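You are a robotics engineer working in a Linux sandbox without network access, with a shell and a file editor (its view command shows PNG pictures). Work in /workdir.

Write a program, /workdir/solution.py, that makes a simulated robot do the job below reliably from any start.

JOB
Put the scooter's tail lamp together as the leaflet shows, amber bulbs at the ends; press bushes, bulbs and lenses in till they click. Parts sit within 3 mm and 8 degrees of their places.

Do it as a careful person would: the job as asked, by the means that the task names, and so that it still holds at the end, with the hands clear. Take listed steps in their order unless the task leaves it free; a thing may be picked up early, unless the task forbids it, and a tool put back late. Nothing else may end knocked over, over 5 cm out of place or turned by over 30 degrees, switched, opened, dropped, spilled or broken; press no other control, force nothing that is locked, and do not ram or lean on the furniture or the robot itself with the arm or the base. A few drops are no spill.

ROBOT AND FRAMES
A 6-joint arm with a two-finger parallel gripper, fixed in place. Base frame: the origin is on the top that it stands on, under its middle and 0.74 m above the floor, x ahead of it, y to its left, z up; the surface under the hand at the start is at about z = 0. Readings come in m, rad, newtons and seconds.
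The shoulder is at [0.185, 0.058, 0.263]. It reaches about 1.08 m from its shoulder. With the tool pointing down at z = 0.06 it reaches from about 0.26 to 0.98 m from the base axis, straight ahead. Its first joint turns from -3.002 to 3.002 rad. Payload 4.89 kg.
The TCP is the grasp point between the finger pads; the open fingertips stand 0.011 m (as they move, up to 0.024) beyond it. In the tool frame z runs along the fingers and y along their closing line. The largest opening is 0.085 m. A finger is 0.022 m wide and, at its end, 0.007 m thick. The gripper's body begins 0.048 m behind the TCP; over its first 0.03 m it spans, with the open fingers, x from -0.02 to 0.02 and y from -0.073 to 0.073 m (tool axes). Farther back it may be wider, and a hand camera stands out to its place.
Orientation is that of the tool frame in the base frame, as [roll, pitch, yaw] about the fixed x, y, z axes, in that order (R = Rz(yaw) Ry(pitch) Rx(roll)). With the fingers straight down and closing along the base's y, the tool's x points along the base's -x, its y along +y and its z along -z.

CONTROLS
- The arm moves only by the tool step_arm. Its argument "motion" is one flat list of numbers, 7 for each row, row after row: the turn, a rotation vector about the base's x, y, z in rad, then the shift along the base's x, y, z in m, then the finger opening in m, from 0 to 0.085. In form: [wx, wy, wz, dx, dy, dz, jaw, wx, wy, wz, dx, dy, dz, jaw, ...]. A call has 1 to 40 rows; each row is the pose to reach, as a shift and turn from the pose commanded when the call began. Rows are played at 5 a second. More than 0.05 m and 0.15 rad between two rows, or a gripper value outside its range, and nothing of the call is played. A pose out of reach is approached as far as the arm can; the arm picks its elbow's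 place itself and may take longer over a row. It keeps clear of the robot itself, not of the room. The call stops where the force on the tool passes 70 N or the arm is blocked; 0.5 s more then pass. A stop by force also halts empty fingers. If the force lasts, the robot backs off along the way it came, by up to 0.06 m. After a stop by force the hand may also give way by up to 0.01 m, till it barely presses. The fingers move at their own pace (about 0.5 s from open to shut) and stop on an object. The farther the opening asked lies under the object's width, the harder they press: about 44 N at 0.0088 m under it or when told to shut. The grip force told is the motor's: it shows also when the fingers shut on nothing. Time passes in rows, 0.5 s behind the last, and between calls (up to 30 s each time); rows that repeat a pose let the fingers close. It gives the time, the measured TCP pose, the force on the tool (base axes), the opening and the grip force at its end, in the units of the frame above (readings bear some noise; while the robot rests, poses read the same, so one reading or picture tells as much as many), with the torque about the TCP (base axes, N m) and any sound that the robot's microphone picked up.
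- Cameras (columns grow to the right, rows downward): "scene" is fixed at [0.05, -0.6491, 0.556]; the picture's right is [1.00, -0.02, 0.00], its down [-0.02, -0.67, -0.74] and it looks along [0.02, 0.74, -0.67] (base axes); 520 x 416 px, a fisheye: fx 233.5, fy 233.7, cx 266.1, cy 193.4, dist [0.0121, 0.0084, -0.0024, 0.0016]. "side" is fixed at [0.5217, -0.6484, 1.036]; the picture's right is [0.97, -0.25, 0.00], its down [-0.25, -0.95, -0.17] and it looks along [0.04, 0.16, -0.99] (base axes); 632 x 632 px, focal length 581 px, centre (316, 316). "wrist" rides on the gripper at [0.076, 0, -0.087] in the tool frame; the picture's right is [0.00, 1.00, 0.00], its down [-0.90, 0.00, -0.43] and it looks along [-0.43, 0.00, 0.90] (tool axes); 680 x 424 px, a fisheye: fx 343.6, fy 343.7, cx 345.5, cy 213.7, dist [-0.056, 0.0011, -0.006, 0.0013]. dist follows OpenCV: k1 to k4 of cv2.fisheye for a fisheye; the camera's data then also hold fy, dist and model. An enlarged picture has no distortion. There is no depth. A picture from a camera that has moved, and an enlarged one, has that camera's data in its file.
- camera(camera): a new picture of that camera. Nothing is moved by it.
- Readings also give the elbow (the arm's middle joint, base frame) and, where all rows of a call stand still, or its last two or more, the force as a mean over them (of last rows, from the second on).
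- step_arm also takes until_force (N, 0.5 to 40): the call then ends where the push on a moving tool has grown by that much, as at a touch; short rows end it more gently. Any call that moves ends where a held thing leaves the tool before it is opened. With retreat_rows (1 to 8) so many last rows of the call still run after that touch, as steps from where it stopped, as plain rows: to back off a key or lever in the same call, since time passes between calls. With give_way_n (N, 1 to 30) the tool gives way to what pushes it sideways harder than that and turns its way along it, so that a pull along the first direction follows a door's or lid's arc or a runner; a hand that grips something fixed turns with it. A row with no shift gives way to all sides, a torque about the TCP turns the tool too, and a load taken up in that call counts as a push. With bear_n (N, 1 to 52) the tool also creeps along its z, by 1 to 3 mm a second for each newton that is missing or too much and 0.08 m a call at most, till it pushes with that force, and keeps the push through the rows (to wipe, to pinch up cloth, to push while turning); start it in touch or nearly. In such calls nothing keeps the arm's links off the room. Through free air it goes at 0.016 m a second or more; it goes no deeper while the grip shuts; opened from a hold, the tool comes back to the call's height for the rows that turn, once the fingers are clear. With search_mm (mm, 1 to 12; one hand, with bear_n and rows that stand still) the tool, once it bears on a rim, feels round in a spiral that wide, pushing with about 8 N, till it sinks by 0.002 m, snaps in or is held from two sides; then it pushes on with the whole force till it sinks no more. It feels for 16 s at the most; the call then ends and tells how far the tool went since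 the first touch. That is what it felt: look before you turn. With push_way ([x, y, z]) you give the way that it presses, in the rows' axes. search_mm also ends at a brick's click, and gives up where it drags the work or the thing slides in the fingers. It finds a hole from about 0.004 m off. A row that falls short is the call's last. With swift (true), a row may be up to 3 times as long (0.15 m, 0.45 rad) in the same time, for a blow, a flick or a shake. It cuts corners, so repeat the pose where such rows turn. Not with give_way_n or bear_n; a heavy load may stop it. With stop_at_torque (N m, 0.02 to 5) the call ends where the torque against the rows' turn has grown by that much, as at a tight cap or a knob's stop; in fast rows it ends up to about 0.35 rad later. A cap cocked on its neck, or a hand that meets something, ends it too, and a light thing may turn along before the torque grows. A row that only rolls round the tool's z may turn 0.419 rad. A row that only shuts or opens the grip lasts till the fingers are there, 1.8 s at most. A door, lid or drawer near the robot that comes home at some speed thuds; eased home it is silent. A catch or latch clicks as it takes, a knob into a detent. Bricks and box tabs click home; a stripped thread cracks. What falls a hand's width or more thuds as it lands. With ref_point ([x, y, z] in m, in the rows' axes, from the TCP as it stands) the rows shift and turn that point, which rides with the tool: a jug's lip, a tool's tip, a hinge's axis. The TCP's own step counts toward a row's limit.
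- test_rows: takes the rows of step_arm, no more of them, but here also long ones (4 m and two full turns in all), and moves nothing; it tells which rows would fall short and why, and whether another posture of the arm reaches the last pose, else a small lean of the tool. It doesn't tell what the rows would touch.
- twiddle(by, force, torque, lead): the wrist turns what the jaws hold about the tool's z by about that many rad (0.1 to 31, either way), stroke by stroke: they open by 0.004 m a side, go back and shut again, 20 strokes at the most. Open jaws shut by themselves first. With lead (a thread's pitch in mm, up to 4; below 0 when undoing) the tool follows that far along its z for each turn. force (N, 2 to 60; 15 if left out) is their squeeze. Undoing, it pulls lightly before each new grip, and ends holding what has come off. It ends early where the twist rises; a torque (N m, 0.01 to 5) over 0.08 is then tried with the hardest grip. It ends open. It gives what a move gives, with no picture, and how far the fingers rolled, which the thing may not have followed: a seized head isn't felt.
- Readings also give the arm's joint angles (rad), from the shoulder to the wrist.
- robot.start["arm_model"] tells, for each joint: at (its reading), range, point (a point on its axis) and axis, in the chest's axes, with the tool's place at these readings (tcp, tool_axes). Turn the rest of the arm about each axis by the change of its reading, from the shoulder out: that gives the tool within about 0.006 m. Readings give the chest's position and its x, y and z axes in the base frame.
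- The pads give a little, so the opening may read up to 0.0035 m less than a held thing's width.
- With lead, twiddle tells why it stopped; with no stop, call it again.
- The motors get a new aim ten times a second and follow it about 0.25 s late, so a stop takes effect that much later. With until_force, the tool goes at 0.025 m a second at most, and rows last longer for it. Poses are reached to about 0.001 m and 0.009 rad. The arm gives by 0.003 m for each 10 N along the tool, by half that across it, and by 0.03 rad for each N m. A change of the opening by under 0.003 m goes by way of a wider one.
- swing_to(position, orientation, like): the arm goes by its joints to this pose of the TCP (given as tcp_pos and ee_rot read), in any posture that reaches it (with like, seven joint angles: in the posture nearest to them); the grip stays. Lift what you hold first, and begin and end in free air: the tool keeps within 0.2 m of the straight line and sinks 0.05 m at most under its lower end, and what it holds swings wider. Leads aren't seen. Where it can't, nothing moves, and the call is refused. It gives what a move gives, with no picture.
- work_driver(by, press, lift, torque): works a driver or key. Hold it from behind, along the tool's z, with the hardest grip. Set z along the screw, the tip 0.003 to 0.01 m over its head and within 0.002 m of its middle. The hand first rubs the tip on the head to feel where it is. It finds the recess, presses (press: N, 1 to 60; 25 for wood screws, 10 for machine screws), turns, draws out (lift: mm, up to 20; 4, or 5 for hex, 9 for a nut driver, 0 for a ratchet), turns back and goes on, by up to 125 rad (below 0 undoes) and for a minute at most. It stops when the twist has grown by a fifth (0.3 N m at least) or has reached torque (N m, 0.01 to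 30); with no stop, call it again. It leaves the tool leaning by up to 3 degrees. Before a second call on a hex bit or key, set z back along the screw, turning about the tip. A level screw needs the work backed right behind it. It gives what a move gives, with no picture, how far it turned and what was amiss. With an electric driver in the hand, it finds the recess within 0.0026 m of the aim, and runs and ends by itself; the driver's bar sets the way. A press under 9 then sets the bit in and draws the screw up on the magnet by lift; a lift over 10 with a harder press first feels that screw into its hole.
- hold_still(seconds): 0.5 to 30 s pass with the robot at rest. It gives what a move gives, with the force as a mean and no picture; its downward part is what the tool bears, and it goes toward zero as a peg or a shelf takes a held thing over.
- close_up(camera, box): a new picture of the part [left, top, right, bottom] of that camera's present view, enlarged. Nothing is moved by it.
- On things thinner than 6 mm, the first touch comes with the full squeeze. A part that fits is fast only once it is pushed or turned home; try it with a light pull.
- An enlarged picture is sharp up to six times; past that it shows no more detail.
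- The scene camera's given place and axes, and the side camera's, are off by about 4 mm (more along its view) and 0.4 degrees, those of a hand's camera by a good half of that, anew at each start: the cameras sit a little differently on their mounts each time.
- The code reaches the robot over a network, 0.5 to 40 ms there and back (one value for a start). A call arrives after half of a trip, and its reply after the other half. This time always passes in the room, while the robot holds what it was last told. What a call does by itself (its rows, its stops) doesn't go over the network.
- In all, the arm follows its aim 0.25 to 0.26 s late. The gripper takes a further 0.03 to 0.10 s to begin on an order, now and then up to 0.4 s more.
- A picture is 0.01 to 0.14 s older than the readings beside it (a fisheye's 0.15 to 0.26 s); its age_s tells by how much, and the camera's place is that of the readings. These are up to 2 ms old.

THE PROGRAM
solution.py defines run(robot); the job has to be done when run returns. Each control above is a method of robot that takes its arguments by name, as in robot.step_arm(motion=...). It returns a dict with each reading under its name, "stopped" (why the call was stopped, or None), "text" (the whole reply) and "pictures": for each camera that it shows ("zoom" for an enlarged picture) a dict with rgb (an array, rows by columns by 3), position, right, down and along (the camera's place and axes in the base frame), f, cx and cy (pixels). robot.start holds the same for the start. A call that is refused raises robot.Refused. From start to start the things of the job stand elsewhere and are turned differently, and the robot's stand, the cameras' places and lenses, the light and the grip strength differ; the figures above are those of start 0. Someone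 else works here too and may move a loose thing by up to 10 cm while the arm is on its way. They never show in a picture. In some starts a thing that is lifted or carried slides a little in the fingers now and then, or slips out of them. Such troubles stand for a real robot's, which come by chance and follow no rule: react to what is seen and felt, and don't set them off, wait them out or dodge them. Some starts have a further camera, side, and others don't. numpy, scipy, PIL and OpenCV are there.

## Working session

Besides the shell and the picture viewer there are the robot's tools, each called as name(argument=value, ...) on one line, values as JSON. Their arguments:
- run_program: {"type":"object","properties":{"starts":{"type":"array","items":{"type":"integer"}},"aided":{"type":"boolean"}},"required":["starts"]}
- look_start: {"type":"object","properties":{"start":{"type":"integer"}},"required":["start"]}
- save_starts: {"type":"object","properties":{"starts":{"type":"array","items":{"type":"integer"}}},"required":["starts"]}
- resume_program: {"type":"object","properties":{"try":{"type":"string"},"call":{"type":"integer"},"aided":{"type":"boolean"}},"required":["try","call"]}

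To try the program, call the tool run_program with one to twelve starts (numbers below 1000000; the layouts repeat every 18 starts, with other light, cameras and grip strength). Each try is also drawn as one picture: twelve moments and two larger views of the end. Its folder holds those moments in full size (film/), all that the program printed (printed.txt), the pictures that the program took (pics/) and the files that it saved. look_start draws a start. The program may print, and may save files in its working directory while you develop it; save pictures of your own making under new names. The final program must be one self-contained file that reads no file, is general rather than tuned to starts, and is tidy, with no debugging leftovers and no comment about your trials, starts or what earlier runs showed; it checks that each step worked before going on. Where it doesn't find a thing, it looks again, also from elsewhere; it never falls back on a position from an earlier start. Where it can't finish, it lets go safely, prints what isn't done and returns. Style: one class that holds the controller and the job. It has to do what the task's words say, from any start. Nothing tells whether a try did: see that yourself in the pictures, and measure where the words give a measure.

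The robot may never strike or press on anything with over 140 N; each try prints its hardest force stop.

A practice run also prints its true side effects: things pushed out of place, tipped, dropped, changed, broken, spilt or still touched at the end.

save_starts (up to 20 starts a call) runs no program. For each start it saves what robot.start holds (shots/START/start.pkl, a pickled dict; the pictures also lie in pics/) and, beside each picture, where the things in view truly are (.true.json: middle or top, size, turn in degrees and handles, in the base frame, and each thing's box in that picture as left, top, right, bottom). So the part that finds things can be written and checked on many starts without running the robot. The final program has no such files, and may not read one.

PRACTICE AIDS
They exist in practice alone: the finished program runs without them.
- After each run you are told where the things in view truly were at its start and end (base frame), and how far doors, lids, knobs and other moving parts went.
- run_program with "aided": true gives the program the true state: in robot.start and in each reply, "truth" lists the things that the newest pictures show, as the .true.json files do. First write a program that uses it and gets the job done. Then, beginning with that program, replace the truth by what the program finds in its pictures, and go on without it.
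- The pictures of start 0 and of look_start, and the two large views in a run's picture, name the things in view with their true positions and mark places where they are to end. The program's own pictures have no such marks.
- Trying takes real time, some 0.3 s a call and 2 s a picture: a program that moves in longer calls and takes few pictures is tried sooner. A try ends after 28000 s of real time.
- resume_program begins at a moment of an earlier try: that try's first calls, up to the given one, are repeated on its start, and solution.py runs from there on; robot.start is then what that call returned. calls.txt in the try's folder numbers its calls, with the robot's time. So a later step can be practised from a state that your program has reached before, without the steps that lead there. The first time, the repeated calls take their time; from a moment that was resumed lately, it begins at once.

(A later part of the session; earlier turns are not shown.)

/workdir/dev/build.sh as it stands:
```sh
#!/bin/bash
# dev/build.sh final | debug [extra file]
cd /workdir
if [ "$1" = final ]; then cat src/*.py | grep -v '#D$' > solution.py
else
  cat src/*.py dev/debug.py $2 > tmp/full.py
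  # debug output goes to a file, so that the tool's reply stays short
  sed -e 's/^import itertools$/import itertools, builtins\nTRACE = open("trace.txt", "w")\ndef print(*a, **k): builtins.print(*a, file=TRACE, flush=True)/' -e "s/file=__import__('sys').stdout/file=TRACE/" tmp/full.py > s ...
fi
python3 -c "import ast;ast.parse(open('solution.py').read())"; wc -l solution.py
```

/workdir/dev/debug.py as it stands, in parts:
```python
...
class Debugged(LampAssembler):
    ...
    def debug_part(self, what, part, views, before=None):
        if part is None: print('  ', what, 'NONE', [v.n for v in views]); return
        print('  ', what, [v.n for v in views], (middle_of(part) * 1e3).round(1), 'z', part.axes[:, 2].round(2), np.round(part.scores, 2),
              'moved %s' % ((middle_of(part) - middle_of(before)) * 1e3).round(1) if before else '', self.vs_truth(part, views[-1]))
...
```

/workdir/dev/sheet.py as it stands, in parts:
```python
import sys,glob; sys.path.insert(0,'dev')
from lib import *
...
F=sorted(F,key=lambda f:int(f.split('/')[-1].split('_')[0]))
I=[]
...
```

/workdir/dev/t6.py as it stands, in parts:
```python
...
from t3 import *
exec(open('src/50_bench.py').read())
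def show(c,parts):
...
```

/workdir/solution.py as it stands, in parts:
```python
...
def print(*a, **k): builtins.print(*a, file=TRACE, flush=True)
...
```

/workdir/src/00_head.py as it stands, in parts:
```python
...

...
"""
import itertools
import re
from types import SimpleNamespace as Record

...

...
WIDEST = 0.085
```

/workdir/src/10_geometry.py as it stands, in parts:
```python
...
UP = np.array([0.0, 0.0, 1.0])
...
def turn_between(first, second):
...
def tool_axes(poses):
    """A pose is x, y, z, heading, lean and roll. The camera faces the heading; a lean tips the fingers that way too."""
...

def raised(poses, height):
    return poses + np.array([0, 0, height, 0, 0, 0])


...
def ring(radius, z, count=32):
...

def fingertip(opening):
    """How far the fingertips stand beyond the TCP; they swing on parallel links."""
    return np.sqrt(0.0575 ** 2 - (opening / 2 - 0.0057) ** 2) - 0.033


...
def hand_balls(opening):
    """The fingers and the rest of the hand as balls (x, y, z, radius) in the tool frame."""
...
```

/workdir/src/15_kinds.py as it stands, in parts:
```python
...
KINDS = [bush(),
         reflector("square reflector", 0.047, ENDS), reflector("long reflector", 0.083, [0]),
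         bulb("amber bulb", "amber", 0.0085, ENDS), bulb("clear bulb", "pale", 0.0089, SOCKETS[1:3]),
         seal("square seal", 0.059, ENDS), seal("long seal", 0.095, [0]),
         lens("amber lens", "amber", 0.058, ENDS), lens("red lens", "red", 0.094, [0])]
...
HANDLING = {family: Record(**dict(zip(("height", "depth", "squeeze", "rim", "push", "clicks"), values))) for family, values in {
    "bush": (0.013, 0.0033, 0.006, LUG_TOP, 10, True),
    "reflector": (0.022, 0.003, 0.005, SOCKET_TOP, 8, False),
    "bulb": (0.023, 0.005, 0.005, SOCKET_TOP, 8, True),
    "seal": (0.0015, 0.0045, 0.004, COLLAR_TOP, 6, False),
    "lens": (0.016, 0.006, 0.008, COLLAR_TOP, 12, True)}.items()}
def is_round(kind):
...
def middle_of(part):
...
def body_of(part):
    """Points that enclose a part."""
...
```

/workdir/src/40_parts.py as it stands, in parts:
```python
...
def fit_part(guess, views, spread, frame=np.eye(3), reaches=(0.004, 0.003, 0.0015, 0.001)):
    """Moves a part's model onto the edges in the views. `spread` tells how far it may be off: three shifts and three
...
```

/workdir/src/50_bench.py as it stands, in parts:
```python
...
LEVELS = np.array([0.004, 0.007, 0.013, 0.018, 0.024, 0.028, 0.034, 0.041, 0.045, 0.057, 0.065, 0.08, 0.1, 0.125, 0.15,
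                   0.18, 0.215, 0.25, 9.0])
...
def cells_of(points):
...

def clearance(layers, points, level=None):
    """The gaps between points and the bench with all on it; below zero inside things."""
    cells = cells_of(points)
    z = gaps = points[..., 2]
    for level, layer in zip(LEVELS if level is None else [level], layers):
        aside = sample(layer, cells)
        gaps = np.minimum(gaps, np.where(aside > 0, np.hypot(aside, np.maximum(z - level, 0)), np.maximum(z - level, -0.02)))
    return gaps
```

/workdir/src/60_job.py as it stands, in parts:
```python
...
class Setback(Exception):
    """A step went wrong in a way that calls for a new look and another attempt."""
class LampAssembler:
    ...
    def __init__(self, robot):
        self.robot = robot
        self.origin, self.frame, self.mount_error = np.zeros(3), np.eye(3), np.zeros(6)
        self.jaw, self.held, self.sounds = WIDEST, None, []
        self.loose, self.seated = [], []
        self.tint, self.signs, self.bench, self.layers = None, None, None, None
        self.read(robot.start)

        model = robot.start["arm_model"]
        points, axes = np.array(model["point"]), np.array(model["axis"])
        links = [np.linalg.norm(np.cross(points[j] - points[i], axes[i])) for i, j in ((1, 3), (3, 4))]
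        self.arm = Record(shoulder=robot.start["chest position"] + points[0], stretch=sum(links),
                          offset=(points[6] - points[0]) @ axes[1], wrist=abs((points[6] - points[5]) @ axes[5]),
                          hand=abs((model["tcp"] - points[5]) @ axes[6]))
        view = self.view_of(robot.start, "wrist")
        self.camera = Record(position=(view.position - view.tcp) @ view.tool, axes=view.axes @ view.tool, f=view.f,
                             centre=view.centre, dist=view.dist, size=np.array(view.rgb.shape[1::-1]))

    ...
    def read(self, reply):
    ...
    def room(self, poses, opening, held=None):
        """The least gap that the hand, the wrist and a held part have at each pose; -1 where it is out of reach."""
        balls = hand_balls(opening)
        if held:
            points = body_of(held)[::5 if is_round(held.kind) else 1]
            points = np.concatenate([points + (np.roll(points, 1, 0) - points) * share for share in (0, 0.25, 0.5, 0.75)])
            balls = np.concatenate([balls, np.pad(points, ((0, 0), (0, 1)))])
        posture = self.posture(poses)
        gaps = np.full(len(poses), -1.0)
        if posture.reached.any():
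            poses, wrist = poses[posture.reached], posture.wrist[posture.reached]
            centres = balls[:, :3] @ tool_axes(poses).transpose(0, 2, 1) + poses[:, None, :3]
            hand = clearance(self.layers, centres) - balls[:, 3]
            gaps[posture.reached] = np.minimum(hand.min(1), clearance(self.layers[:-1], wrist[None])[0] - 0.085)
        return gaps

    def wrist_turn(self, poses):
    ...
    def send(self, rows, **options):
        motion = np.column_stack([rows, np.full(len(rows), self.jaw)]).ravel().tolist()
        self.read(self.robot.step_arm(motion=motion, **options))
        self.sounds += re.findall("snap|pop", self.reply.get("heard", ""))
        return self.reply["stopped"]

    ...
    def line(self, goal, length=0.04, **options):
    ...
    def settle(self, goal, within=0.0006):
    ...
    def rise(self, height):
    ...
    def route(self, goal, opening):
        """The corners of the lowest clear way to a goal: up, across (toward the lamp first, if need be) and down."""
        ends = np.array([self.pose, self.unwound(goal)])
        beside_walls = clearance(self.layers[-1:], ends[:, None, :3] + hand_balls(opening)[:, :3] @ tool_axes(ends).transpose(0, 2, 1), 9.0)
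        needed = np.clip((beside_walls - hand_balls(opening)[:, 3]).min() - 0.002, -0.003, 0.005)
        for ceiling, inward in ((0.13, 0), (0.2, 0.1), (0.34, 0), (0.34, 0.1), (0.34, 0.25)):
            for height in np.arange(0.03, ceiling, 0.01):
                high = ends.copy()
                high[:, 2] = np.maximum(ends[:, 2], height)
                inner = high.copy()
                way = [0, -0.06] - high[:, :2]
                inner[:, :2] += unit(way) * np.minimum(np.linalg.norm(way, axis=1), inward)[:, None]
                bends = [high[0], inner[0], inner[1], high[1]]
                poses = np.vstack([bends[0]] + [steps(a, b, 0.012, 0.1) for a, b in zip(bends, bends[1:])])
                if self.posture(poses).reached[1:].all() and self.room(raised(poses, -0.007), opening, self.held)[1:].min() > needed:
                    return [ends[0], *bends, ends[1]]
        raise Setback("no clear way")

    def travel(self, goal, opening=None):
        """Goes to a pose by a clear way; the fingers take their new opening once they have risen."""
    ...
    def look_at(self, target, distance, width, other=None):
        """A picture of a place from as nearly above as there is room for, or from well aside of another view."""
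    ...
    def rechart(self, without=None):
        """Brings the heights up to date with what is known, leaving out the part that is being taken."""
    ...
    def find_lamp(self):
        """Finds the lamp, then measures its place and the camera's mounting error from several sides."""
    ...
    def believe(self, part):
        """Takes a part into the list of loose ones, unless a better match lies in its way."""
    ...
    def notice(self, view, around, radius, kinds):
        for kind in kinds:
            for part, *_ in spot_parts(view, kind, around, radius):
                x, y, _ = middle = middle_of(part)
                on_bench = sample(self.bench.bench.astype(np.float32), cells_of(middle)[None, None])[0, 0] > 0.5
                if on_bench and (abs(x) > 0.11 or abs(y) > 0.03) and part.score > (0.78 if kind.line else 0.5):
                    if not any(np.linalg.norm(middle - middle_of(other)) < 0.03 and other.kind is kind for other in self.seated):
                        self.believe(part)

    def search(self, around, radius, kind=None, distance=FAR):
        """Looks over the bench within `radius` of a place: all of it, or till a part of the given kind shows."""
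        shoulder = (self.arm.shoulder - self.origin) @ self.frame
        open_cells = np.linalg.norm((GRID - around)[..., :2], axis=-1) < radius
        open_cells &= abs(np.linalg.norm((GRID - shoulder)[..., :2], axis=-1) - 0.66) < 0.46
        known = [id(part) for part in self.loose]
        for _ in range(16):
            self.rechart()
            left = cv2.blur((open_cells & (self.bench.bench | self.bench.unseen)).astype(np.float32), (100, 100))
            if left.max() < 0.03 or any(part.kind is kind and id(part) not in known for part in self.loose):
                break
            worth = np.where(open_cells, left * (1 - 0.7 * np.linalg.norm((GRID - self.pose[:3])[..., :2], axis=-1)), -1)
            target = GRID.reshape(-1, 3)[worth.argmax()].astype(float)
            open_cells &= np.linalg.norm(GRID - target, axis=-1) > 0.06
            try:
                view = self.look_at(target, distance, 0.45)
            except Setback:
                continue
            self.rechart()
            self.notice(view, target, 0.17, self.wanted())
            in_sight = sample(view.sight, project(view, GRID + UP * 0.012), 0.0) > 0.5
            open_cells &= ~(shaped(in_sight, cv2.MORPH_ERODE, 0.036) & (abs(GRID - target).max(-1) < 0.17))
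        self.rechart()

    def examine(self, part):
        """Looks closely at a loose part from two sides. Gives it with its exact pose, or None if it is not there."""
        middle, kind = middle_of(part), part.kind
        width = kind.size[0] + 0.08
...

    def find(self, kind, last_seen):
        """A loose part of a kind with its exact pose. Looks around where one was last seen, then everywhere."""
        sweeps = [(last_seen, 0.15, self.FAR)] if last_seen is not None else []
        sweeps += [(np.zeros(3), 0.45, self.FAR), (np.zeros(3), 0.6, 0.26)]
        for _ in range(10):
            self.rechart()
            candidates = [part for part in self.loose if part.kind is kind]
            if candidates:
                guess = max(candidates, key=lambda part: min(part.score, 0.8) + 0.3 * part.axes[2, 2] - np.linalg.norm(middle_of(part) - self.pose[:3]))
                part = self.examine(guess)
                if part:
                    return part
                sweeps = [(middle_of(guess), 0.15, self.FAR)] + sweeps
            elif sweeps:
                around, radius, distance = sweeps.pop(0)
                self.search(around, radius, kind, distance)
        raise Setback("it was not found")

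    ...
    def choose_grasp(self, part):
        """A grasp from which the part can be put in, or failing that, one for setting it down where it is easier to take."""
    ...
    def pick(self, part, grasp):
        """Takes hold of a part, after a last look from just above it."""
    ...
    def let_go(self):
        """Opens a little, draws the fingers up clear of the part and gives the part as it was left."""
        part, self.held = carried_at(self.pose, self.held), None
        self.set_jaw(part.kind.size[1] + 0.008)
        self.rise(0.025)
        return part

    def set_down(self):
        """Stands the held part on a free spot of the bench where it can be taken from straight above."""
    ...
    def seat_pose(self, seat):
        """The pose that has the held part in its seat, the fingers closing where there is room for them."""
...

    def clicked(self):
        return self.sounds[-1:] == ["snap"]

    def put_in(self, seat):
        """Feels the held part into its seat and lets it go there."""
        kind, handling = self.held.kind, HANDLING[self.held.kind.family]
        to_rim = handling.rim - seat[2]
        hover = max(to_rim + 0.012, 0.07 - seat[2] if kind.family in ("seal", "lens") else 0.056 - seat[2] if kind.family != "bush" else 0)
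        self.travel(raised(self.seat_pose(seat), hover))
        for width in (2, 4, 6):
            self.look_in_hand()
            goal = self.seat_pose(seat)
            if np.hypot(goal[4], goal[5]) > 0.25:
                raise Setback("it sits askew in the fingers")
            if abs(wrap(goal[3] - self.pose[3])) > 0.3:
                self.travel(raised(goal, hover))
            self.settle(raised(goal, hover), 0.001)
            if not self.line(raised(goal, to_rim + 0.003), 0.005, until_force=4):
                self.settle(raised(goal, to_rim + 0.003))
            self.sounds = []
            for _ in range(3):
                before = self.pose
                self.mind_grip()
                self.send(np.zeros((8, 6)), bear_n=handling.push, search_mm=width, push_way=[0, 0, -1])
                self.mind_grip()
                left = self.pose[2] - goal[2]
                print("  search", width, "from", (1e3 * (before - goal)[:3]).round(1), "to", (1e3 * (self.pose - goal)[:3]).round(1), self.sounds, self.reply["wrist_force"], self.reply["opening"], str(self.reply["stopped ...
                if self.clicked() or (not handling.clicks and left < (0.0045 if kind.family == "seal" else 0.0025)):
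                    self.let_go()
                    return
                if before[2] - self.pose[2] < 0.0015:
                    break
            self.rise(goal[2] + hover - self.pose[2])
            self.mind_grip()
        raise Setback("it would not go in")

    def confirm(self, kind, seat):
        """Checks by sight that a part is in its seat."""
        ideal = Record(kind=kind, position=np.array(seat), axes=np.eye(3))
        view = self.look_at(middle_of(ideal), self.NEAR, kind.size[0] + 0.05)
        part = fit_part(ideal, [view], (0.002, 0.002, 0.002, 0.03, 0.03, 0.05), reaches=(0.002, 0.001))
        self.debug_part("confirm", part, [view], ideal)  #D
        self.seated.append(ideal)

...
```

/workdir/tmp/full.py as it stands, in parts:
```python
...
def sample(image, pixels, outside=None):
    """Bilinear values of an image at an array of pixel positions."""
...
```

```bash
cd /workdir; python3 - <<'E'
import re
p='src/60_job.py'; s=open(p).read()
s=s.replace('''        self.jaw, self.held, self.sounds = WIDEST, None, []
        self.loose, self.seated = [], []
''','''        self.jaw, self.held, self.clicks = WIDEST, None, 0
        self.loose, self.seated, self.last_seen = [], [], None
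''')
s=s.replace('''        self.sounds += re.findall("snap|pop", self.reply.get("heard", ""))
''','''        heard = self.reply.get("heard", "")
        self.clicks += heard.count("snap") - heard.count("pop")
''')
s=s.replace('''        beside_walls = clearance(self.layers[-1:], ends[:, None, :3] + hand_balls(opening)[:, :3] @ tool_axes(ends).transpose(0, 2, 1), 9.0)
        needed = np.clip((beside_walls - hand_balls(opening)[:, 3]).min() - 0.002, -0.003, 0.005)
''','''        balls = hand_balls(opening)
        beside_walls = sample(self.layers[-1], cells_of(in_tool_frames(ends, balls[:, :3]))) - balls[:, 3]
        needed = np.clip(beside_walls.min() - 0.002, -0.003, 0.005)
''')
s=s.replace('''            centres = balls[:, :3] @ tool_axes(poses).transpose(0, 2, 1) + poses[:, None, :3]
            hand = clearance(self.layers, centres) - balls[:, 3]
''','''            hand = clearance(self.layers, in_tool_frames(poses, balls[:, :3])) - balls[:, 3]
''')
s=s.replace('''    def find(self, kind, last_seen):
        """A loose part of a kind with its exact pose. Looks around where one was last seen, then everywhere."""
        sweeps = [(last_seen, 0.15, self.FAR)] if last_seen is not None else []
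''','''    def find(self, kind):
        """A loose part of a kind with its exact pose. Looks around where one was last seen, then everywhere."""
        sweeps = [(self.last_seen, 0.15, self.FAR)] if self.last_seen is not None else []
''')
s=s.replace('''        self.rise(0.025)
        return part
''','''        self.rise(0.025)
        self.last_seen = middle_of(part)
        return part
''')
s=s.replace('''        self.believe(part)
        self.last_seen = middle_of(part)

    # ---''','''        self.believe(part)

    def drag(self, part):
        """Draws a part that cannot be gripped into the open, with the closed fingertips on its top."""
        body = body_of(part)
        top = np.r_[middle_of(part)[:2], body[:, 2].max()]
        edge = along_edges(body) * [1, 1, 0] + UP * 0.003
        shifts = np.concatenate([ring(length, 0, 16) for length in (0.02, 0.035)])
        gaps = np.array([sample(self.layers[0], cells_of(edge + shifts[:, None] * share)) for share in (0, 0.3, 0.6, 1)])
        free = (gaps > np.minimum(gaps[0] - 0.001, 0.004)).all((0, 2))
        poses = np.array([[0, 0, 0, heading, lean, 0] for heading in np.arange(24) * np.pi / 12 for lean in (0, 0.25, 0.5, 0.7)])
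        poses[:, :3] = top - tool_axes(poses)[..., 2] * fingertip(0) + UP * 0.011 * np.sin(poses[:, 4:5])
        cost = poses[:, 4] + 0.05 * self.wrist_turn(poses)
        for shift in shifts[free][np.argsort(-(gaps[-1].min(1) + gaps[-1].mean(1))[free])]:
            ways = [raised(poses, 0.03), raised(poses, 0.006), raised(poses, 0.006) + np.r_[shift, 0, 0, 0]]
            usable = np.minimum.reduce([self.room(way, 0) for way in ways]) > 0.005
            if usable.any():
                start = poses[usable][cost[usable].argmin()]
                print("  drag", start.round(3), shift.round(3))  #D
                self.rechart()
                self.travel(raised(start, 0.012), 0)
                self.line(raised(start, -part.kind.size[2]), 0.002, until_force=2.5)
                self.line(self.pose + np.r_[shift, 0, 0, 0], 0.003, bear_n=4, push_way=[0, 0, -1])
                self.rise(start[2] + 0.02 - self.pose[2])
                part.position = part.position + shift
                return
        raise Setback("there is no way to grip or move it")

    # ---''')
a=s.index('    def clicked(self):'); b=s.index('    def put_in(self, seat):')
s=s[:a]+'''    def clicks_due(self):
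        return sum(HANDLING[part.kind.family].clicks for part in self.seated)

'''+s[b:]
s=s.replace('''            self.sounds = []
''','')
s=s.replace('''self.sounds, self.reply["wrist_force"]''','''self.clicks, self.reply["wrist_force"]''')
s=s.replace('''                if self.clicked() or (not handling.clicks and left < (0.0045 if kind.family == "seal" else 0.0025)):''','''                if self.clicks > self.clicks_due() if handling.clicks else left < 0.0045:''')
a=s.index('    def confirm(self, kind, seat):')
s=s[:a]+'''    def shows_in_seat(self, ideal):
        """Whether a part is seen where it belongs; in doubt, also from another side."""
        view = None
        for _ in range(2):
            view = self.look_at(middle_of(ideal), self.NEAR, ideal.kind.size[0] + 0.05, view)
            part = fit_part(ideal, [view], (0.002, 0.002, 0.002, 0.03, 0.03, 0.05), reaches=(0.002, 0.001))
            self.debug_part("confirm", part, [view], ideal)  #D
            askew = np.linalg.norm(turn_between(ideal.axes, part.axes)[:2 if is_round(part.kind) else 3])
            if part.score > 0.65 and np.linalg.norm(middle_of(part) - middle_of(ideal)) < 0.0025 and askew < 0.07:
                return True
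        return False

    def press(self, part):
        """Presses on a part's top with the closed fingertips."""
        poses = np.array([[*part.position, heading, 0, 0] for heading in np.arange(4) * np.pi / 2])
        poses = raised(poses, part.kind.size[2] + fingertip(0) + 0.014)
        start = poses[np.where(self.room(poses, 0) > 0.003, self.wrist_turn(poses), np.inf).argmin()]
        self.travel(start, 0)
        self.settle(start)
        self.line(raised(start, -0.022), 0.001, until_force=HANDLING[part.kind.family].push)
        print("  pressed", part.kind.name, (1e3 * (self.pose - start)[2] + 14).round(1), self.clicks)  #D
        self.rise(start[2] - self.pose[2])

    def confirm(self, kind, seat):
        """Counts a part as done if it has clicked or is seen in its seat, and presses on whatever has not clicked."""
        ideal = Record(kind=kind, position=np.array(seat), axes=np.eye(3))
        if not (HANDLING[kind.family].clicks and self.clicks > self.clicks_due()) and not self.shows_in_seat(ideal):
            return False
        self.seated.append(ideal)
        self.rechart()
        for part in self.seated[::-1] * 2:
            if self.clicks < self.clicks_due() and HANDLING[part.kind.family].clicks:
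                self.press(part)
        self.clicks = self.clicks_due()
        return True

    def fit_one(self, kind, seat):
        """Brings one part of a kind to a seat, starting over from a new look after any setback."""
        self.last_seen = None
        for _ in range(14):
            try:
                if self.held:
                    self.set_down()
                elif self.last_seen is not None and np.linalg.norm((self.last_seen - seat)[:2]) < 0.01 and self.confirm(kind, seat):
                    return
                part = self.find(kind)
                grasp = self.choose_grasp(part)
                if grasp is None:
                    self.drag(part)
                    continue
                print("  grasp", grasp.pose.round(3), round(grasp.opening, 3), round(grasp.gap, 4))  #D
                self.pick(part, grasp)
                if np.hypot(*self.seat_pose(seat)[4:]) < 0.15:
                    self.put_in(seat)
            except (Setback, self.robot.Refused) as setback:
                print(f"{kind.name}: {setback}; trying again")
        raise Setback(f"the {kind.name} could not be put in")

    def withdraw(self):
        """Puts down whatever is still held and takes the hand well up."""
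        for step in ([self.set_down] if self.held else []) + [lambda: self.rise(max(0.18 - self.pose[2], 0))]:
            try:
                step()
            except (Setback, self.robot.Refused):
                if self.held:
                    self.line(raised(self.pose, -self.pose[2]), 0.004, until_force=3)
                    self.let_go()

    def work(self):
        tasks = [(kind, seat) for kind in KINDS for seat in kind.seats]
        try:
            self.find_lamp()
            self.search(np.zeros(3), 0.42)
            print("FOUND", [(part.kind.name, round(part.score, 2)) for part in self.loose if part.score < 0.8], len(self.loose))  #D
            for kind, seat in tasks:
                print("==", kind.name, seat[0], self.reply["clock"])  #D
                self.fit_one(kind, seat)
            print("The lamp is put together.")
        except (Setback, self.robot.Refused) as setback:
            print(f"Stopped: {setback}. Not in place:", ", ".join(kind.name for kind, _ in tasks[len(self.seated):]))
        self.withdraw()


def run(robot):
    LampAssembler(robot).work()
'''
s=s.replace('''            points = body_of(held)[::5 if is_round(held.kind) else 1]
            points = np.concatenate([points + (np.roll(points, 1, 0) - points) * share for share in (0, 0.25, 0.5, 0.75)])
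''','''            points = along_edges(body_of(held)[::5 if is_round(held.kind) else 1])
''')
open(p,'w').write(s)
p='src/50_bench.py'; s=open(p).read()
s=s.replace('def clearance(layers, points, level=None):','def clearance(layers, points):').replace('zip(LEVELS if level is None else [level], layers)','zip(LEVELS, layers)')
open(p,'w').write(s)
p='src/10_geometry.py'; s=open(p).read()
s=s.replace('''def raised(poses, height):''','''def in_tool_frames(poses, points):
    """Where points that ride with the tool are at each of several poses."""
    return points @ tool_axes(poses).transpose(0, 2, 1) + poses[:, None, :3]


def raised(poses, height):''')
s=s.replace('''def fingertip(opening):''','''def along_edges(points):
    """The points of a loop, with more put between them."""
    return np.concatenate([points + (np.roll(points, 1, 0) - points) * share for share in (0, 0.25, 0.5, 0.75)])


def fingertip(opening):''')
open(p,'w').write(s)
p='src/00_head.py'; s=open(p).read()
s=s.replace('import re\n','')
open(p,'w').write(s)
E
cat > dev/tr.sh <<'E'
#!/bin/bash
# dev/tr.sh RUN : the notable lines of a run's traces
for d in /workdir/runs/$1_start*; do echo "### ${d##*/}"; grep -E 'FOUND \[\(|again|NONE|drag|pressed|CPU|pop|thud|Error|Stopped|File |blocked|force on|search [46]' $d/trace.txt | cut -c1-${2:-130} | uniq -c | sed 's/^ *1 //' | head -${3:-14}; done
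E
chmod +x dev/tr.sh; dev/build.sh debug; ls runs/009_start3/pics | wc -l; python3 dev/sheet.py 009 0 40 8 200
```

```text
1363 solution.py
90
42
```

run_program(starts=[5,12,17,10,7,6], aided=true)

```text
start 5: the program ran to its end; ended at 736 s after 522 calls; force stops 0; side effects: none; picture: runs/016_start5/film.png
truly, at the start (base frame, m): square reflector middle [0.509, -0.384, 0.012], turned 32.0 degrees; square grey seal middle [0.623, -0.106, 0.011], turned -28.0 degrees; long reflector middle [0.576, -0.256, 0.012], turned 35.0 degrees; long grey seal middle [0.825, -0.246, 0.011], turned -45.0 degrees; square reflector middle [0.418, -0.421, 0.012], turned -112.0 degrees; square grey seal middle [0.697, -0.15, 0.011], turned -47.0 degrees; amber lens middle [0.589, -0.485, 0.014], turned -131.0 degrees; amber flasher bulb middle [0.67, -0.384, 0.023], turned -59.0 degrees; red lens middle [0.878, -0.479, 0.014], turned -129.0 degrees; clear stop bulb middle [0.654, -0.536, 0.017], turned -71.0 degrees; clear stop bulb middle [0.596, -0.321, 0.017], turned -11.0 degrees; amber lens middle [0.846, -0.667, 0.014], turned 108.0 degrees; amber flasher bulb middle [0.696, -0.426, 0.023], turned -59.0 degrees; blue mounting bush middle [0.855, -0.427, 0.009], turned 44.0 degrees; blue mounting bush middle [0.929, -0.331, 0.009], turned 18.0 degrees; red pole washer middle [0.426, -0.11, 0.019], turned -45.0 degrees
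truly, at the end (base frame, m): square reflector middle [0.698, -0.276, 0.032], turned 45.0 degrees; square grey seal middle [0.813, -0.391, 0.035], turned -45.0 degrees; long reflector middle [0.755, -0.333, 0.032], turned 135.0 degrees; long grey seal middle [0.755, -0.333, 0.036], turned -45.0 degrees; square reflector middle [0.812, -0.391, 0.032], turned -45.0 degrees; square grey seal middle [0.698, -0.276, 0.035], turned -45.0 degrees; amber lens middle [0.698, -0.276, 0.051], turned -136.0 degrees; amber flasher bulb middle [0.698, -0.276, 0.04], turned -59.0 degrees; red lens middle [0.755, -0.334, 0.051], turned -45.0 degrees; clear stop bulb middle [0.741, -0.32, 0.04], turned -86.0 degrees; clear stop bulb middle [0.769, -0.348, 0.04], turned 5.0 degrees; amber lens middle [0.812, -0.391, 0.051], turned 135.0 degrees; amber flasher bulb middle [0.812, -0.391, 0.04], turned -44.0 degrees; blue mounting bush middle [0.832, -0.344, 0.024], turned -15.0 degrees; blue mounting bush middle [0.745, -0.257, 0.024], turned -15.0 degrees; bulb holder block middle [0.683, -0.405, 0.009], turned -59.0 degrees

start 12: the program ran to its end; ended at 549 s after 380 calls; force stops 0; side effects: none; picture: runs/016_start12/film.png
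truly, at the start (base frame, m): square reflector middle [0.357, -0.252, 0.012], turned -164.0 degrees; square grey seal middle [0.46, -0.058, 0.011], turned -43.0 degrees; long reflector middle [0.251, -0.217, 0.012], turned 118.0 degrees; long grey seal middle [0.654, -0.189, 0.011], turned -49.0 degrees; square reflector middle [0.424, -0.462, 0.012], turned -179.0 degrees; square grey seal middle [0.542, -0.113, 0.011], turned -68.0 degrees; amber lens middle [0.733, -0.458, 0.014], turned 101.0 degrees; amber flasher bulb middle [0.49, -0.351, 0.023], turned -45.0 degrees; red lens middle [0.889, -0.416, 0.014], turned 33.0 degrees; clear stop bulb middle [0.506, -0.444, 0.017], turned 13.0 degrees; clear stop bulb middle [0.385, -0.349, 0.017], turned 163.0 degrees; amber lens middle [0.648, -0.515, 0.014], turned -84.0 degrees; amber flasher bulb middle [0.525, -0.387, 0.023], turned -45.0 degrees; blue mounting bush middle [0.475, -0.277, 0.009], turned -179.0 degrees; blue mounting bush middle [0.71, -0.295, 0.009], turned -15.0 degrees; bulb holder block middle [0.508, -0.369, 0.009], turned -45.0 degrees
truly, at the end (base frame, m): square reflector middle [0.636, -0.355, 0.032], turned -135.0 degrees; square grey seal middle [0.638, -0.353, 0.039], turned -45.0 degrees; long reflector middle [0.578, -0.298, 0.032], turned 135.0 degrees; long grey seal middle [0.654, -0.189, 0.011], turned -49.0 degrees; square reflector middle [0.521, -0.241, 0.032], turned 135.0 degrees; square grey seal middle [0.521, -0.242, 0.036], turned -45.0 degrees; amber lens middle [0.733, -0.458, 0.014], turned 101.0 degrees; amber flasher bulb middle [0.521, -0.241, 0.04], turned -32.0 degrees; red lens middle [0.889, -0.416, 0.014], turned 33.0 degrees; clear stop bulb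 middle [0.564, -0.284, 0.04], turned 28.0 degrees; clear stop bulb middle [0.593, -0.313, 0.04], turned 178.0 degrees; amber lens middle [0.648, -0.515, 0.014], turned -84.0 degrees; amber flasher bulb middle [0.636, -0.356, 0.04], turned -15.0 degrees; blue mounting bush middle [0.568, -0.221, 0.024], turned -179.0 degrees; blue mounting bush middle [0.655, -0.309, 0.024], turned -15.0 degrees; tall brass nut middle [0.31, 0.112, 0.006], turned -25.0 degrees

start 17: the program ran to its end; ended at 27 s after 22 calls; force stops 0; side effects: none; picture: runs/016_start17/film.png
truly, at the start (base frame, m): square reflector middle [0.431, -0.193, 0.012], turned 176.0 degrees; square grey seal middle [0.641, -0.063, 0.011], turned -37.0 degrees; long reflector middle [0.58, -0.177, 0.012], turned 43.0 degrees; long grey seal middle [0.828, -0.229, 0.011], turned -47.0 degrees; square reflector middle [0.454, -0.358, 0.012], turned 143.0 degrees; square grey seal middle [0.73, -0.141, 0.011], turned -66.0 degrees; amber lens middle [0.871, -0.486, 0.014], turned -47.0 degrees; amber flasher bulb middle [0.589, -0.45, 0.017], turned 0.0 degrees; red lens middle [0.749, -0.573, 0.014], turned 128.0 degrees; clear stop bulb middle [0.654, -0.459, 0.017], turned 72.0 degrees; clear stop bulb middle [0.618, -0.239, 0.017], turned -116.0 degrees; amber lens middle [0.627, -0.524, 0.014], turned -120.0 degrees; amber flasher bulb middle [0.708, -0.43, 0.023], turned -46.0 degrees; blue mounting bush middle [0.878, -0.61, 0.009], turned -132.0 degrees; blue mounting bush middle [0.891, -0.316, 0.009], turned -63.0 degrees
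truly, at the end (base frame, m): square reflector middle [0.431, -0.193, 0.012], turned 176.0 degrees; square grey seal middle [0.641, -0.063, 0.011], turned -37.0 degrees; long reflector middle [0.58, -0.177, 0.012], turned 43.0 degrees; long grey seal middle [0.828, -0.229, 0.011], turned -47.0 degrees; square reflector middle [0.454, -0.358, 0.012], turned 143.0 degrees; square grey seal middle [0.73, -0.141, 0.011], turned -66.0 degrees; amber lens middle [0.871, -0.486, 0.014], turned -47.0 degrees; amber flasher bulb middle [0.589, -0.45, 0.017], turned 0.0 degrees; red lens middle [0.749, -0.573, 0.014], turned 128.0 degrees; clear stop bulb middle [0.654, -0.459, 0.017], turned 72.0 degrees; clear stop bulb middle [0.618, -0.239, 0.017], turned -116.0 degrees; amber lens middle [0.627, -0.524, 0.014], turned -120.0 degrees; amber flasher bulb middle [0.708, -0.43, 0.023], turned -46.0 degrees; blue mounting bush middle [0.878, -0.61, 0.009], turned -132.0 degrees; blue mounting bush middle [0.891, -0.316, 0.009], turned -63.0 degrees; five-pole core middle [0.184, 0.36, 0.006], turned -31.0 degrees

start 10: the program ran to its end; ended at 2105 s after 1250 calls; force stops 0; side effects: none; picture: runs/016_start10/film.png
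truly, at the start (base frame, m): square reflector middle [0.495, -0.263, 0.012], turned -64.0 degrees; square grey seal middle [0.491, -0.073, 0.011], turned -46.0 degrees; long reflector middle [0.554, -0.172, 0.012], turned 4.0 degrees; long grey seal middle [0.74, -0.206, 0.011], turned -42.0 degrees; square reflector middle [0.564, 0.034, 0.012], turned 13.0 degrees; square grey seal middle [0.662, -0.141, 0.011], turned -51.0 degrees; amber lens middle [0.836, -0.323, 0.014], turned -56.0 degrees; amber flasher bulb middle [0.471, -0.354, 0.017], turned -170.0 degrees; red lens middle [0.842, -0.514, 0.014], turned -8.0 degrees; clear stop bulb middle [0.596, -0.537, 0.017], turned -45.0 degrees; clear stop bulb middle [0.473, -0.472, 0.017], turned -156.0 degrees; amber lens middle [0.75, -0.645, 0.014], turned 120.0 degrees; amber flasher bulb middle [0.55, -0.405, 0.017], turned 157.0 degrees; blue mounting bush middle [0.874, -0.608, 0.009], turned -136.0 degrees; blue mounting bush middle [0.594, -0.476, 0.009], turned -117.0 degrees; red pole washer middle [0.355, -0.11, 0.019], turned -45.0 degrees
truly, at the end (base frame, m): square reflector middle [0.627, -0.276, 0.032], turned 135.0 degrees; square grey seal middle [0.744, -0.389, 0.039], turned -44.0 degrees; long reflector middle [0.684, -0.334, 0.032], turned -45.0 degrees; long grey seal middle [0.74, -0.206, 0.011], turned -42.0 degrees; square reflector middle [0.742, -0.39, 0.032], turned -45.0 degrees; square grey seal middle [0.627, -0.276, 0.036], turned -45.0 degrees; amber lens middle [0.836, -0.323, 0.014], turned -56.0 degrees; amber flasher bulb middle [0.742, -0.391, 0.04], turned -156.0 degrees; red lens middle [0.842, -0.514, 0.014], turned -8.0 degrees; clear stop bulb middle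 [0.67, -0.319, 0.04], turned -29.0 degrees; clear stop bulb middle [0.699, -0.348, 0.04], turned -126.0 degrees; amber lens middle [0.75, -0.645, 0.014], turned 120.0 degrees; amber flasher bulb middle [0.627, -0.276, 0.04], turned 170.0 degrees; blue mounting bush middle [0.762, -0.344, 0.024], turned -106.0 degrees; blue mounting bush middle [0.674, -0.256, 0.024], turned -117.0 degrees; tall brass nut middle [0.377, 0.115, 0.006], turned -45.0 degrees

start 7: the program ran to its end; ended at 610 s after 405 calls; force stops 0; side effects: none; picture: runs/016_start7/film.png
truly, at the start (base frame, m): square reflector middle [0.39, 0.032, 0.012], turned -97.0 degrees; square grey seal middle [0.366, 0.338, 0.011], turned -25.0 degrees; long reflector middle [0.374, 0.21, 0.012], turned 129.0 degrees; long grey seal middle [0.582, 0.367, 0.011], turned -3.0 degrees; square reflector middle [0.551, 0.061, 0.012], turned -102.0 degrees; square grey seal middle [0.481, 0.373, 0.011], turned 4.0 degrees; amber lens middle [0.691, 0.045, 0.014], turned 52.0 degrees; amber flasher bulb middle [0.484, 0.132, 0.017], turned -73.0 degrees; red lens middle [0.869, 0.167, 0.014], turned 64.0 degrees; clear stop bulb middle [0.695, 0.148, 0.023], turned 0.0 degrees; clear stop bulb middle [0.498, -0.009, 0.017], turned 117.0 degrees; amber lens middle [0.82, 0.291, 0.014], turned -164.0 degrees; amber flasher bulb middle [0.643, 0.19, 0.017], turned -150.0 degrees; blue mounting bush middle [0.791, 0.225, 0.009], turned 180.0 degrees; blue mounting bush middle [0.938, 0.418, 0.009], turned 102.0 degrees; seal rest middle [0.366, 0.338, 0.005], turned -25.0 degrees
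truly, at the end (base frame, m): square reflector middle [0.701, 0.248, 0.032], turned -90.0 degrees; square grey seal middle [0.701, 0.248, 0.036], turned 1.0 degrees; long reflector middle [0.62, 0.248, 0.032], turned -180.0 degrees; long grey seal middle [0.62, 0.248, 0.036], turned 0.0 degrees; square reflector middle [0.539, 0.248, 0.032], turned -89.0 degrees; square grey seal middle [0.539, 0.248, 0.035], turned 0.0 degrees; amber lens middle [0.539, 0.248, 0.051], turned 90.0 degrees; amber flasher bulb middle [0.701, 0.248, 0.04], turned -59.0 degrees; red lens middle [0.62, 0.248, 0.051], turned 0.0 degrees; clear stop bulb middle [0.6, 0.248, 0.04], turned 15.0 degrees; clear stop bulb middle [0.64, 0.248, 0.04], turned 149.0 degrees; amber lens middle [0.701, 0.248, 0.051], turned -90.0 degrees; amber flasher bulb middle [0.539, 0.248, 0.04], turned -75.0 degrees; blue mounting bush middle [0.682, 0.295, 0.024], turned 180.0 degrees; blue mounting bush middle [0.558, 0.295, 0.024], turned 11.0 degrees; bulb holder block middle [0.62, 0.148, 0.009], turned 0.0 degrees

start 6: the program ran to its end; ended at 1728 s after 1062 calls; force stops 11, the hardest at 96 N; side effects: lamp leaflet is still touched; picture: runs/016_start6/film.png
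truly, at the start (base frame, m): square reflector middle [0.421, -0.477, 0.012], turned -53.0 degrees; square grey seal middle [0.5, -0.066, 0.011], turned -35.0 degrees; long reflector middle [0.407, -0.216, 0.012], turned -150.0 degrees; long grey seal middle [0.67, -0.206, 0.011], turned -45.0 degrees; square reflector middle [0.37, -0.388, 0.012], turned -137.0 degrees; square grey seal middle [0.56, -0.146, 0.011], turned -48.0 degrees; amber lens middle [0.776, -0.47, 0.014], turned -171.0 degrees; amber flasher bulb middle [0.458, -0.435, 0.017], turned -141.0 degrees; red lens middle [0.607, -0.623, 0.014], turned -138.0 degrees; clear stop bulb middle [0.558, -0.489, 0.017], turned -112.0 degrees; clear stop bulb middle [0.497, -0.197, 0.017], turned -59.0 degrees; amber lens middle [0.894, -0.485, 0.014], turned 63.0 degrees; amber flasher bulb middle [0.518, -0.47, 0.017], turned -26.0 degrees; blue mounting bush middle [0.59, -0.523, 0.009], turned 115.0 degrees; blue mounting bush middle [0.733, -0.289, 0.009], turned 113.0 degrees
truly, at the end (base frame, m): square reflector middle [0.557, -0.277, 0.032], turned -45.0 degrees; square grey seal middle [0.671, -0.391, 0.036], turned -45.0 degrees; long reflector middle [0.614, -0.334, 0.032], turned 135.0 degrees; long grey seal middle [0.616, -0.336, 0.039], turned -46.0 degrees; square reflector middle [0.671, -0.391, 0.032], turned -135.0 degrees; square grey seal middle [0.557, -0.277, 0.039], turned -45.0 degrees; amber lens middle [0.776, -0.47, 0.014], turned -171.0 degrees; amber flasher bulb middle [0.671, -0.391, 0.04], turned -125.0 degrees; red lens middle [0.607, -0.623, 0.014], turned -138.0 degrees; clear stop bulb middle [0.6, -0.319, 0.04], turned -97.0 degrees; clear stop bulb middle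 [0.628, -0.348, 0.04], turned -59.0 degrees; amber lens middle [0.894, -0.485, 0.014], turned 63.0 degrees; amber flasher bulb middle [0.557, -0.276, 0.04], turned -11.0 degrees; blue mounting bush middle [0.691, -0.344, 0.024], turned -169.0 degrees; blue mounting bush middle [0.603, -0.256, 0.024], turned 159.0 degrees; seal rest middle [0.669, -0.209, 0.005], turned -42.0 degrees
```

```bash
cd /workdir; dev/tr.sh 016 130 12; for s in 12 10 6; do echo "### $s"; grep -A40 '== square seal -' runs/016_start$s/trace.txt | grep -E '==|inhand|search|confirm|grip' | cut -c1-140 | head -15; done
```

```text
### 016_start10
FOUND [('clear bulb', 0.53), ('amber bulb', 0.55), ('amber bulb', 0.54)] 18
     [121 s] snap stopped in row 8: it sank and bears again, or is held from t 0.0181
     [173 s] snap stopped in row 8: it sank and bears again, or is held from t 0.017
     [302 s] snap stopped in row 8: it sank and bears again, or is held from t 0.0165
     [328 s] snap stopped in row 8: it sank and bears again, or is held from t 0.0175
     [354 s] snap stopped in row 8: it sank and bears again, or is held from t 0.0173
     [403 s] snap stopped in row 8: it sank and bears again, or is held from t 0.0164
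     12 square seal: it was not found; trying again
square seal: a move ended early (None); trying again
Stopped: the square seal could not be put in. Not in place: square seal, long seal, amber lens, amber lens, red lens
CPU 491 s, 735 moves, 516 pictures
### 016_start12
FOUND [('amber bulb', 0.66), ('clear bulb', 0.52)] 15
     [121 s] snap stopped in row 8: it sank and bears again, or is held from t 0.0179
     [144 s] snap stopped in row 8: it sank and bears again, or is held from t 0.0172
long reflector: it slipped out of the fingers; trying again
     [279 s] snap stopped in row 8: it sank and bears again, or is held from t 0.0173
     [313 s] snap stopped in row 8: it sank and bears again, or is held from t 0.0164
     [338 s] snap stopped in row 8: it sank and bears again, or is held from t 0.0169
     [364 s] snap stopped in row 8: it sank and bears again, or is held from t 0.0173
square seal: row 1 steps farther than a row can; nothing moved; trying again
     12 square seal: a move ended early (None); trying again
Stopped: the square seal could not be put in. Not in place: square seal, long seal, amber lens, amber lens, red lens
CPU 78 s, 274 moves, 107 pictures
### 016_start17
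Stopped: row 1 steps farther than a row can; nothing moved. Not in place: blue bush, blue bush, square reflector, square reflector
CPU 1 s, 13 moves, 10 pictures
### 016_start5
FOUND [('amber bulb', 0.66), ('red lens', 0.79)] 15
     [148 s] snap stopped in row 8: it sank and bears again, or is held from t 0.0171
blue bush: its seat is out of reach; trying again
     [227 s] snap stopped in row 8: it sank and bears again, or is held from t 0.0171
square reflector: it slipped out of the fingers; trying again
     [380 s] snap stopped in row 8: it sank and bears again, or is held from t 0.017
     [403 s] snap stopped in row 8: it sank and bears again, or is held from t 0.0165
     [447 s] snap stopped in row 8: it sank and bears again, or is held from t 0.0171
     [469 s] snap stopped in row 8: it sank and bears again, or is held from t 0.0169
     [616 s] snap stopped in row 8: it sank and bears again, or is held from t 0.0579
     [672 s] snap stopped in row 8: it sank and bears again, or is held from t 0.058
     [731 s] snap stopped in row 7: it sank and bears again, or is held from t 0.0579
### 016_start6
     [110 s] snap stopped in row 8: it sank and bears again, or is held from t 0.0176
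     [140 s] snap stopped in row 8: it sank and bears again, or is held from t 0.0175
     [274 s] snap stopped in row 8: it sank and bears again, or is held from t 0.0166
     [301 s] snap stopped in row 8: it sank and bears again, or is held from t 0.0168
     [326 s] snap stopped in row 8: it sank and bears again, or is held from t 0.0168
     [353 s] snap stopped in row 8: it sank and bears again, or is held from t 0.0173
      7 long seal: it was not found; trying again
     [1415 s]  stopped in row 9: the arm was blocked (hand on something out 0.0853
     [1510 s]  stopped in row 20: the force on the tool passed its limit at 0.0839
long seal: it was not found; trying again
     [1616 s]  stopped in row 17: the force on the tool passed its limit at 0.0777
long seal: it was not found; trying again
### 016_start7
FOUND [('amber lens', 0.71)] 15
     [141 s] snap stopped in row 8: it sank and bears again, or is held from t 0.0178
     [163 s] snap stopped in row 8: it sank and bears again, or is held from t 0.0173
     [318 s] snap stopped in row 8: it sank and bears again, or is held from t 0.0161
     [346 s] snap stopped in row 8: it sank and bears again, or is held from t 0.0164
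     [367 s] snap stopped in row 8: it sank and bears again, or is held from t 0.0171
     [416 s] snap stopped in row 8: it sank and bears again, or is held from t 0.0164
     [552 s] snap stopped in row 8: it sank and bears again, or is held from t 0.0582
     [578 s] snap stopped in row 8: it sank and bears again, or is held from t 0.0582
     [604 s] snap stopped in row 7: it sank and bears again, or is held from t 0.058
CPU 44 s, 305 moves, 101 pictures
### 12
== square seal -0.081 366.4
  grip [-0.7  0.7  0.1] 0.0595 11.6 held [-1.  -0.4 14.9]
   inhand 73 | 0.56 [ 0.3 -0.   0. ] [ 0.  0. -0.] | 0.74 [ 1.2 -0.1  0.6] [ 0.1 -0.6 -0.1] err [0.4 0.4 1.2] tilt 1
  search 2 from [ 0.4 -0.1  9. ] to [-1.  -1.   2.2] 6 [0.3, 0.8, -0.3] 0.0595 stopped in row 8: it sank and 
   confirm [74] [-80.6  -0.5  36.3] z [-0. -0.  1.] [0.99] moved [ 0.4 -0.5  0.8] err [0.  0.3 0.3] tilt 0
== square seal 0.081 398.4
  grip [-0.3 -0.5 -0.1] 0.0593 11.0 held [-0.2  0.4 14.8]
   inhand 78 | 0.52 [-0.1 -0.1 -0. ] [ 0. -0.  0.] | 0.51 [ 0.9 -0.1 -1.2] [ 0.1 -1.1 -0.2] err [ 0.2 -0.4 -2.1] tilt 5
  search 2 from [-0.2 -0.1  9.1] to [-0.1  3.8  1.6] 6 [-1.2, -0.3, 0.6] 0.0593 stopped in row 8: it sank and 
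   confirm [79] [80.7 -0.4 37.1] z [0. 0. 1.] [0.35] moved [-0.3 -0.4  1.6] err [ 0.1 -4.  -1.9] tilt 6
   confirm [80] [81.8  0.  35.2] z [0.01 0.01 1.  ] [0.36] moved [ 0.8  0.  -0.3] err [ 1.2 -3.6 -3.8] tilt 6
### 10
== square seal -0.081 406.2
  grip [-0.   0.2 -0.7] 0.0592 11.3 held [-0.1 -0.2 14.1]
   inhand 76 | 0.54 [ 0.4 -0.   0. ] [ 0.  0. -0.] | 0.72 [ 1.6 -0.  -0.9] [-0.1 -1.5  0.2] err [ 0.  -0.1  0.2] tilt 1
  search 2 from [-0.9  0.   8.8] to [-2.  -1.   4.4] 6 [0.9, 1.3, 1.6] 0.0592 stopped in row 8: the held thi
   confirm [77] [-81.2  -0.5  36.5] z [0. 0. 1.] [0.99] moved [-0.2 -0.5  1. ] err [-0.2 -0.2  0.8] tilt 0
== square seal 0.081 444.2
  grip [ 0.6 -0.3 -0.5] 0.0594 11.6 held [ 0.7  0.2 14.3]
   inhand 81 | 0.49 [ 0.5 -0.   0. ] [ 0. -0. -0.] | 0.48 [ 0.3 -0.1  0.2] [ 0.1 -2.  -0.1] err [ 0.4  0.2 -1.2] tilt 4
  search 2 from [0.  0.6 9.7] to [0.1 4.3 1.9] 6 [-6.8, -1.3, 4.6] 0.0594 None
   confirm [82] [80.7 -0.  36.8] z [-0. -0.  1.] [0.3] moved [-0.3 -0.   1.3] err [-0.9 -3.4 -1.8] tilt 6
   confirm [83] [81.1  1.2 33.8] z [ 0.03 -0.    1.  ] [0.51] moved [ 0.1  1.2 -1.7] err [-0.5 -2.2 -4.8] tilt 6
   confirm [118] [80.7 -0.3 36.9] z [ 0. -0.  1.] [0.35] moved [-0.3 -0.3  1.4] err [-0.9 -3.7 -1.7] tilt 6
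   confirm [119] [81.   1.3 36.1] z [ 0.01 -0.01  1.  ] [0.51] moved [0.  1.3 0.6] err [-0.6 -2.1 -2.6] tilt 6
   confirm [155] [81.  -0.3 37. ] z [ 0. -0.  1.] [0.33] moved [-0.  -0.3  1.5] err [-0.6 -3.7 -1.6] tilt 6
   confirm [156] [81.8 -0.9 35.2] z [0.   0.01 1.  ] [0.36] moved [ 0.8 -0.9 -0.3] err [ 0.2 -4.3 -3.4] tilt 6
### 6
== square seal -0.081 356.2
  grip [ 0.6 -0.2  1. ] 0.0592 11.2 held [ 0.7  0.2 15.8]
   inhand 67 | 0.59 [0.5 0.1 0. ] [ 0. -0. -0.] | 0.61 [ 0.8  0.2 -0.1] [ 0.  -0.1 -0.1] err [-0.8  0.2 -1.3] tilt 2
  search 2 from [0.2 0.1 9.4] to [0.2 0.1 3.4] 6 [0.8, 0.8, 0.5] 0.0592 stopped in row 8: it sank and 
   confirm [68] [-80.4   0.   37.6] z [ 0. -0.  1.] [0.89] moved [0.6 0.  2.1] err [-0.4 -0.  -2.6] tilt 6
== square seal 0.081 386.2
  grip [-0.3  0.2  0. ] 0.0591 11.7 held [-0.3 -0.2 14.9]
   inhand 72 | 0.77 [-0.2  0.   0. ] [-0.  0.  0.] | 0.86 [0.7 0.1 0.1] [-0.1 -2.   0.2] err [-0.7 -0.2 -0.6] tilt 1
  search 2 from [-0.1 -0.1  9.6] to [ 0.8 -1.5  3.9] 6 [-0.6, -0.6, 0.8] 0.0591 stopped in row 8: the held thi
   confirm [73] [81.  -0.4 36.2] z [-0. -0.  1.] [1.] moved [-0.  -0.4  0.7] err [-0.3  0.2 -1. ] tilt 0
== long seal 0 424.8
  grip [-0.6 -0.3  0.2] 0.0591 10.2 held [-0.5  0.2 15. ]
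   inhand 77 | 0.86 [0.7 0.1 0. ] [0. 0. 0.] | 0.95 [0.9 0.1 0.9] [0.  1.8 0. ] err [-0.3  0.2 -0.3] tilt 1
  search 2 from [-0.1  0.2  9. ] to [-0.2 -0.   3.8] 6 [5.1, 7.0, 6.3] 0.0601 None
   confirm [78] [ 1.8  0.1 38.5] z [0. 0. 1.] [0.9] moved [1.8 0.1 3. ] err [-1.7  0.4 -1.7] tilt 4
```

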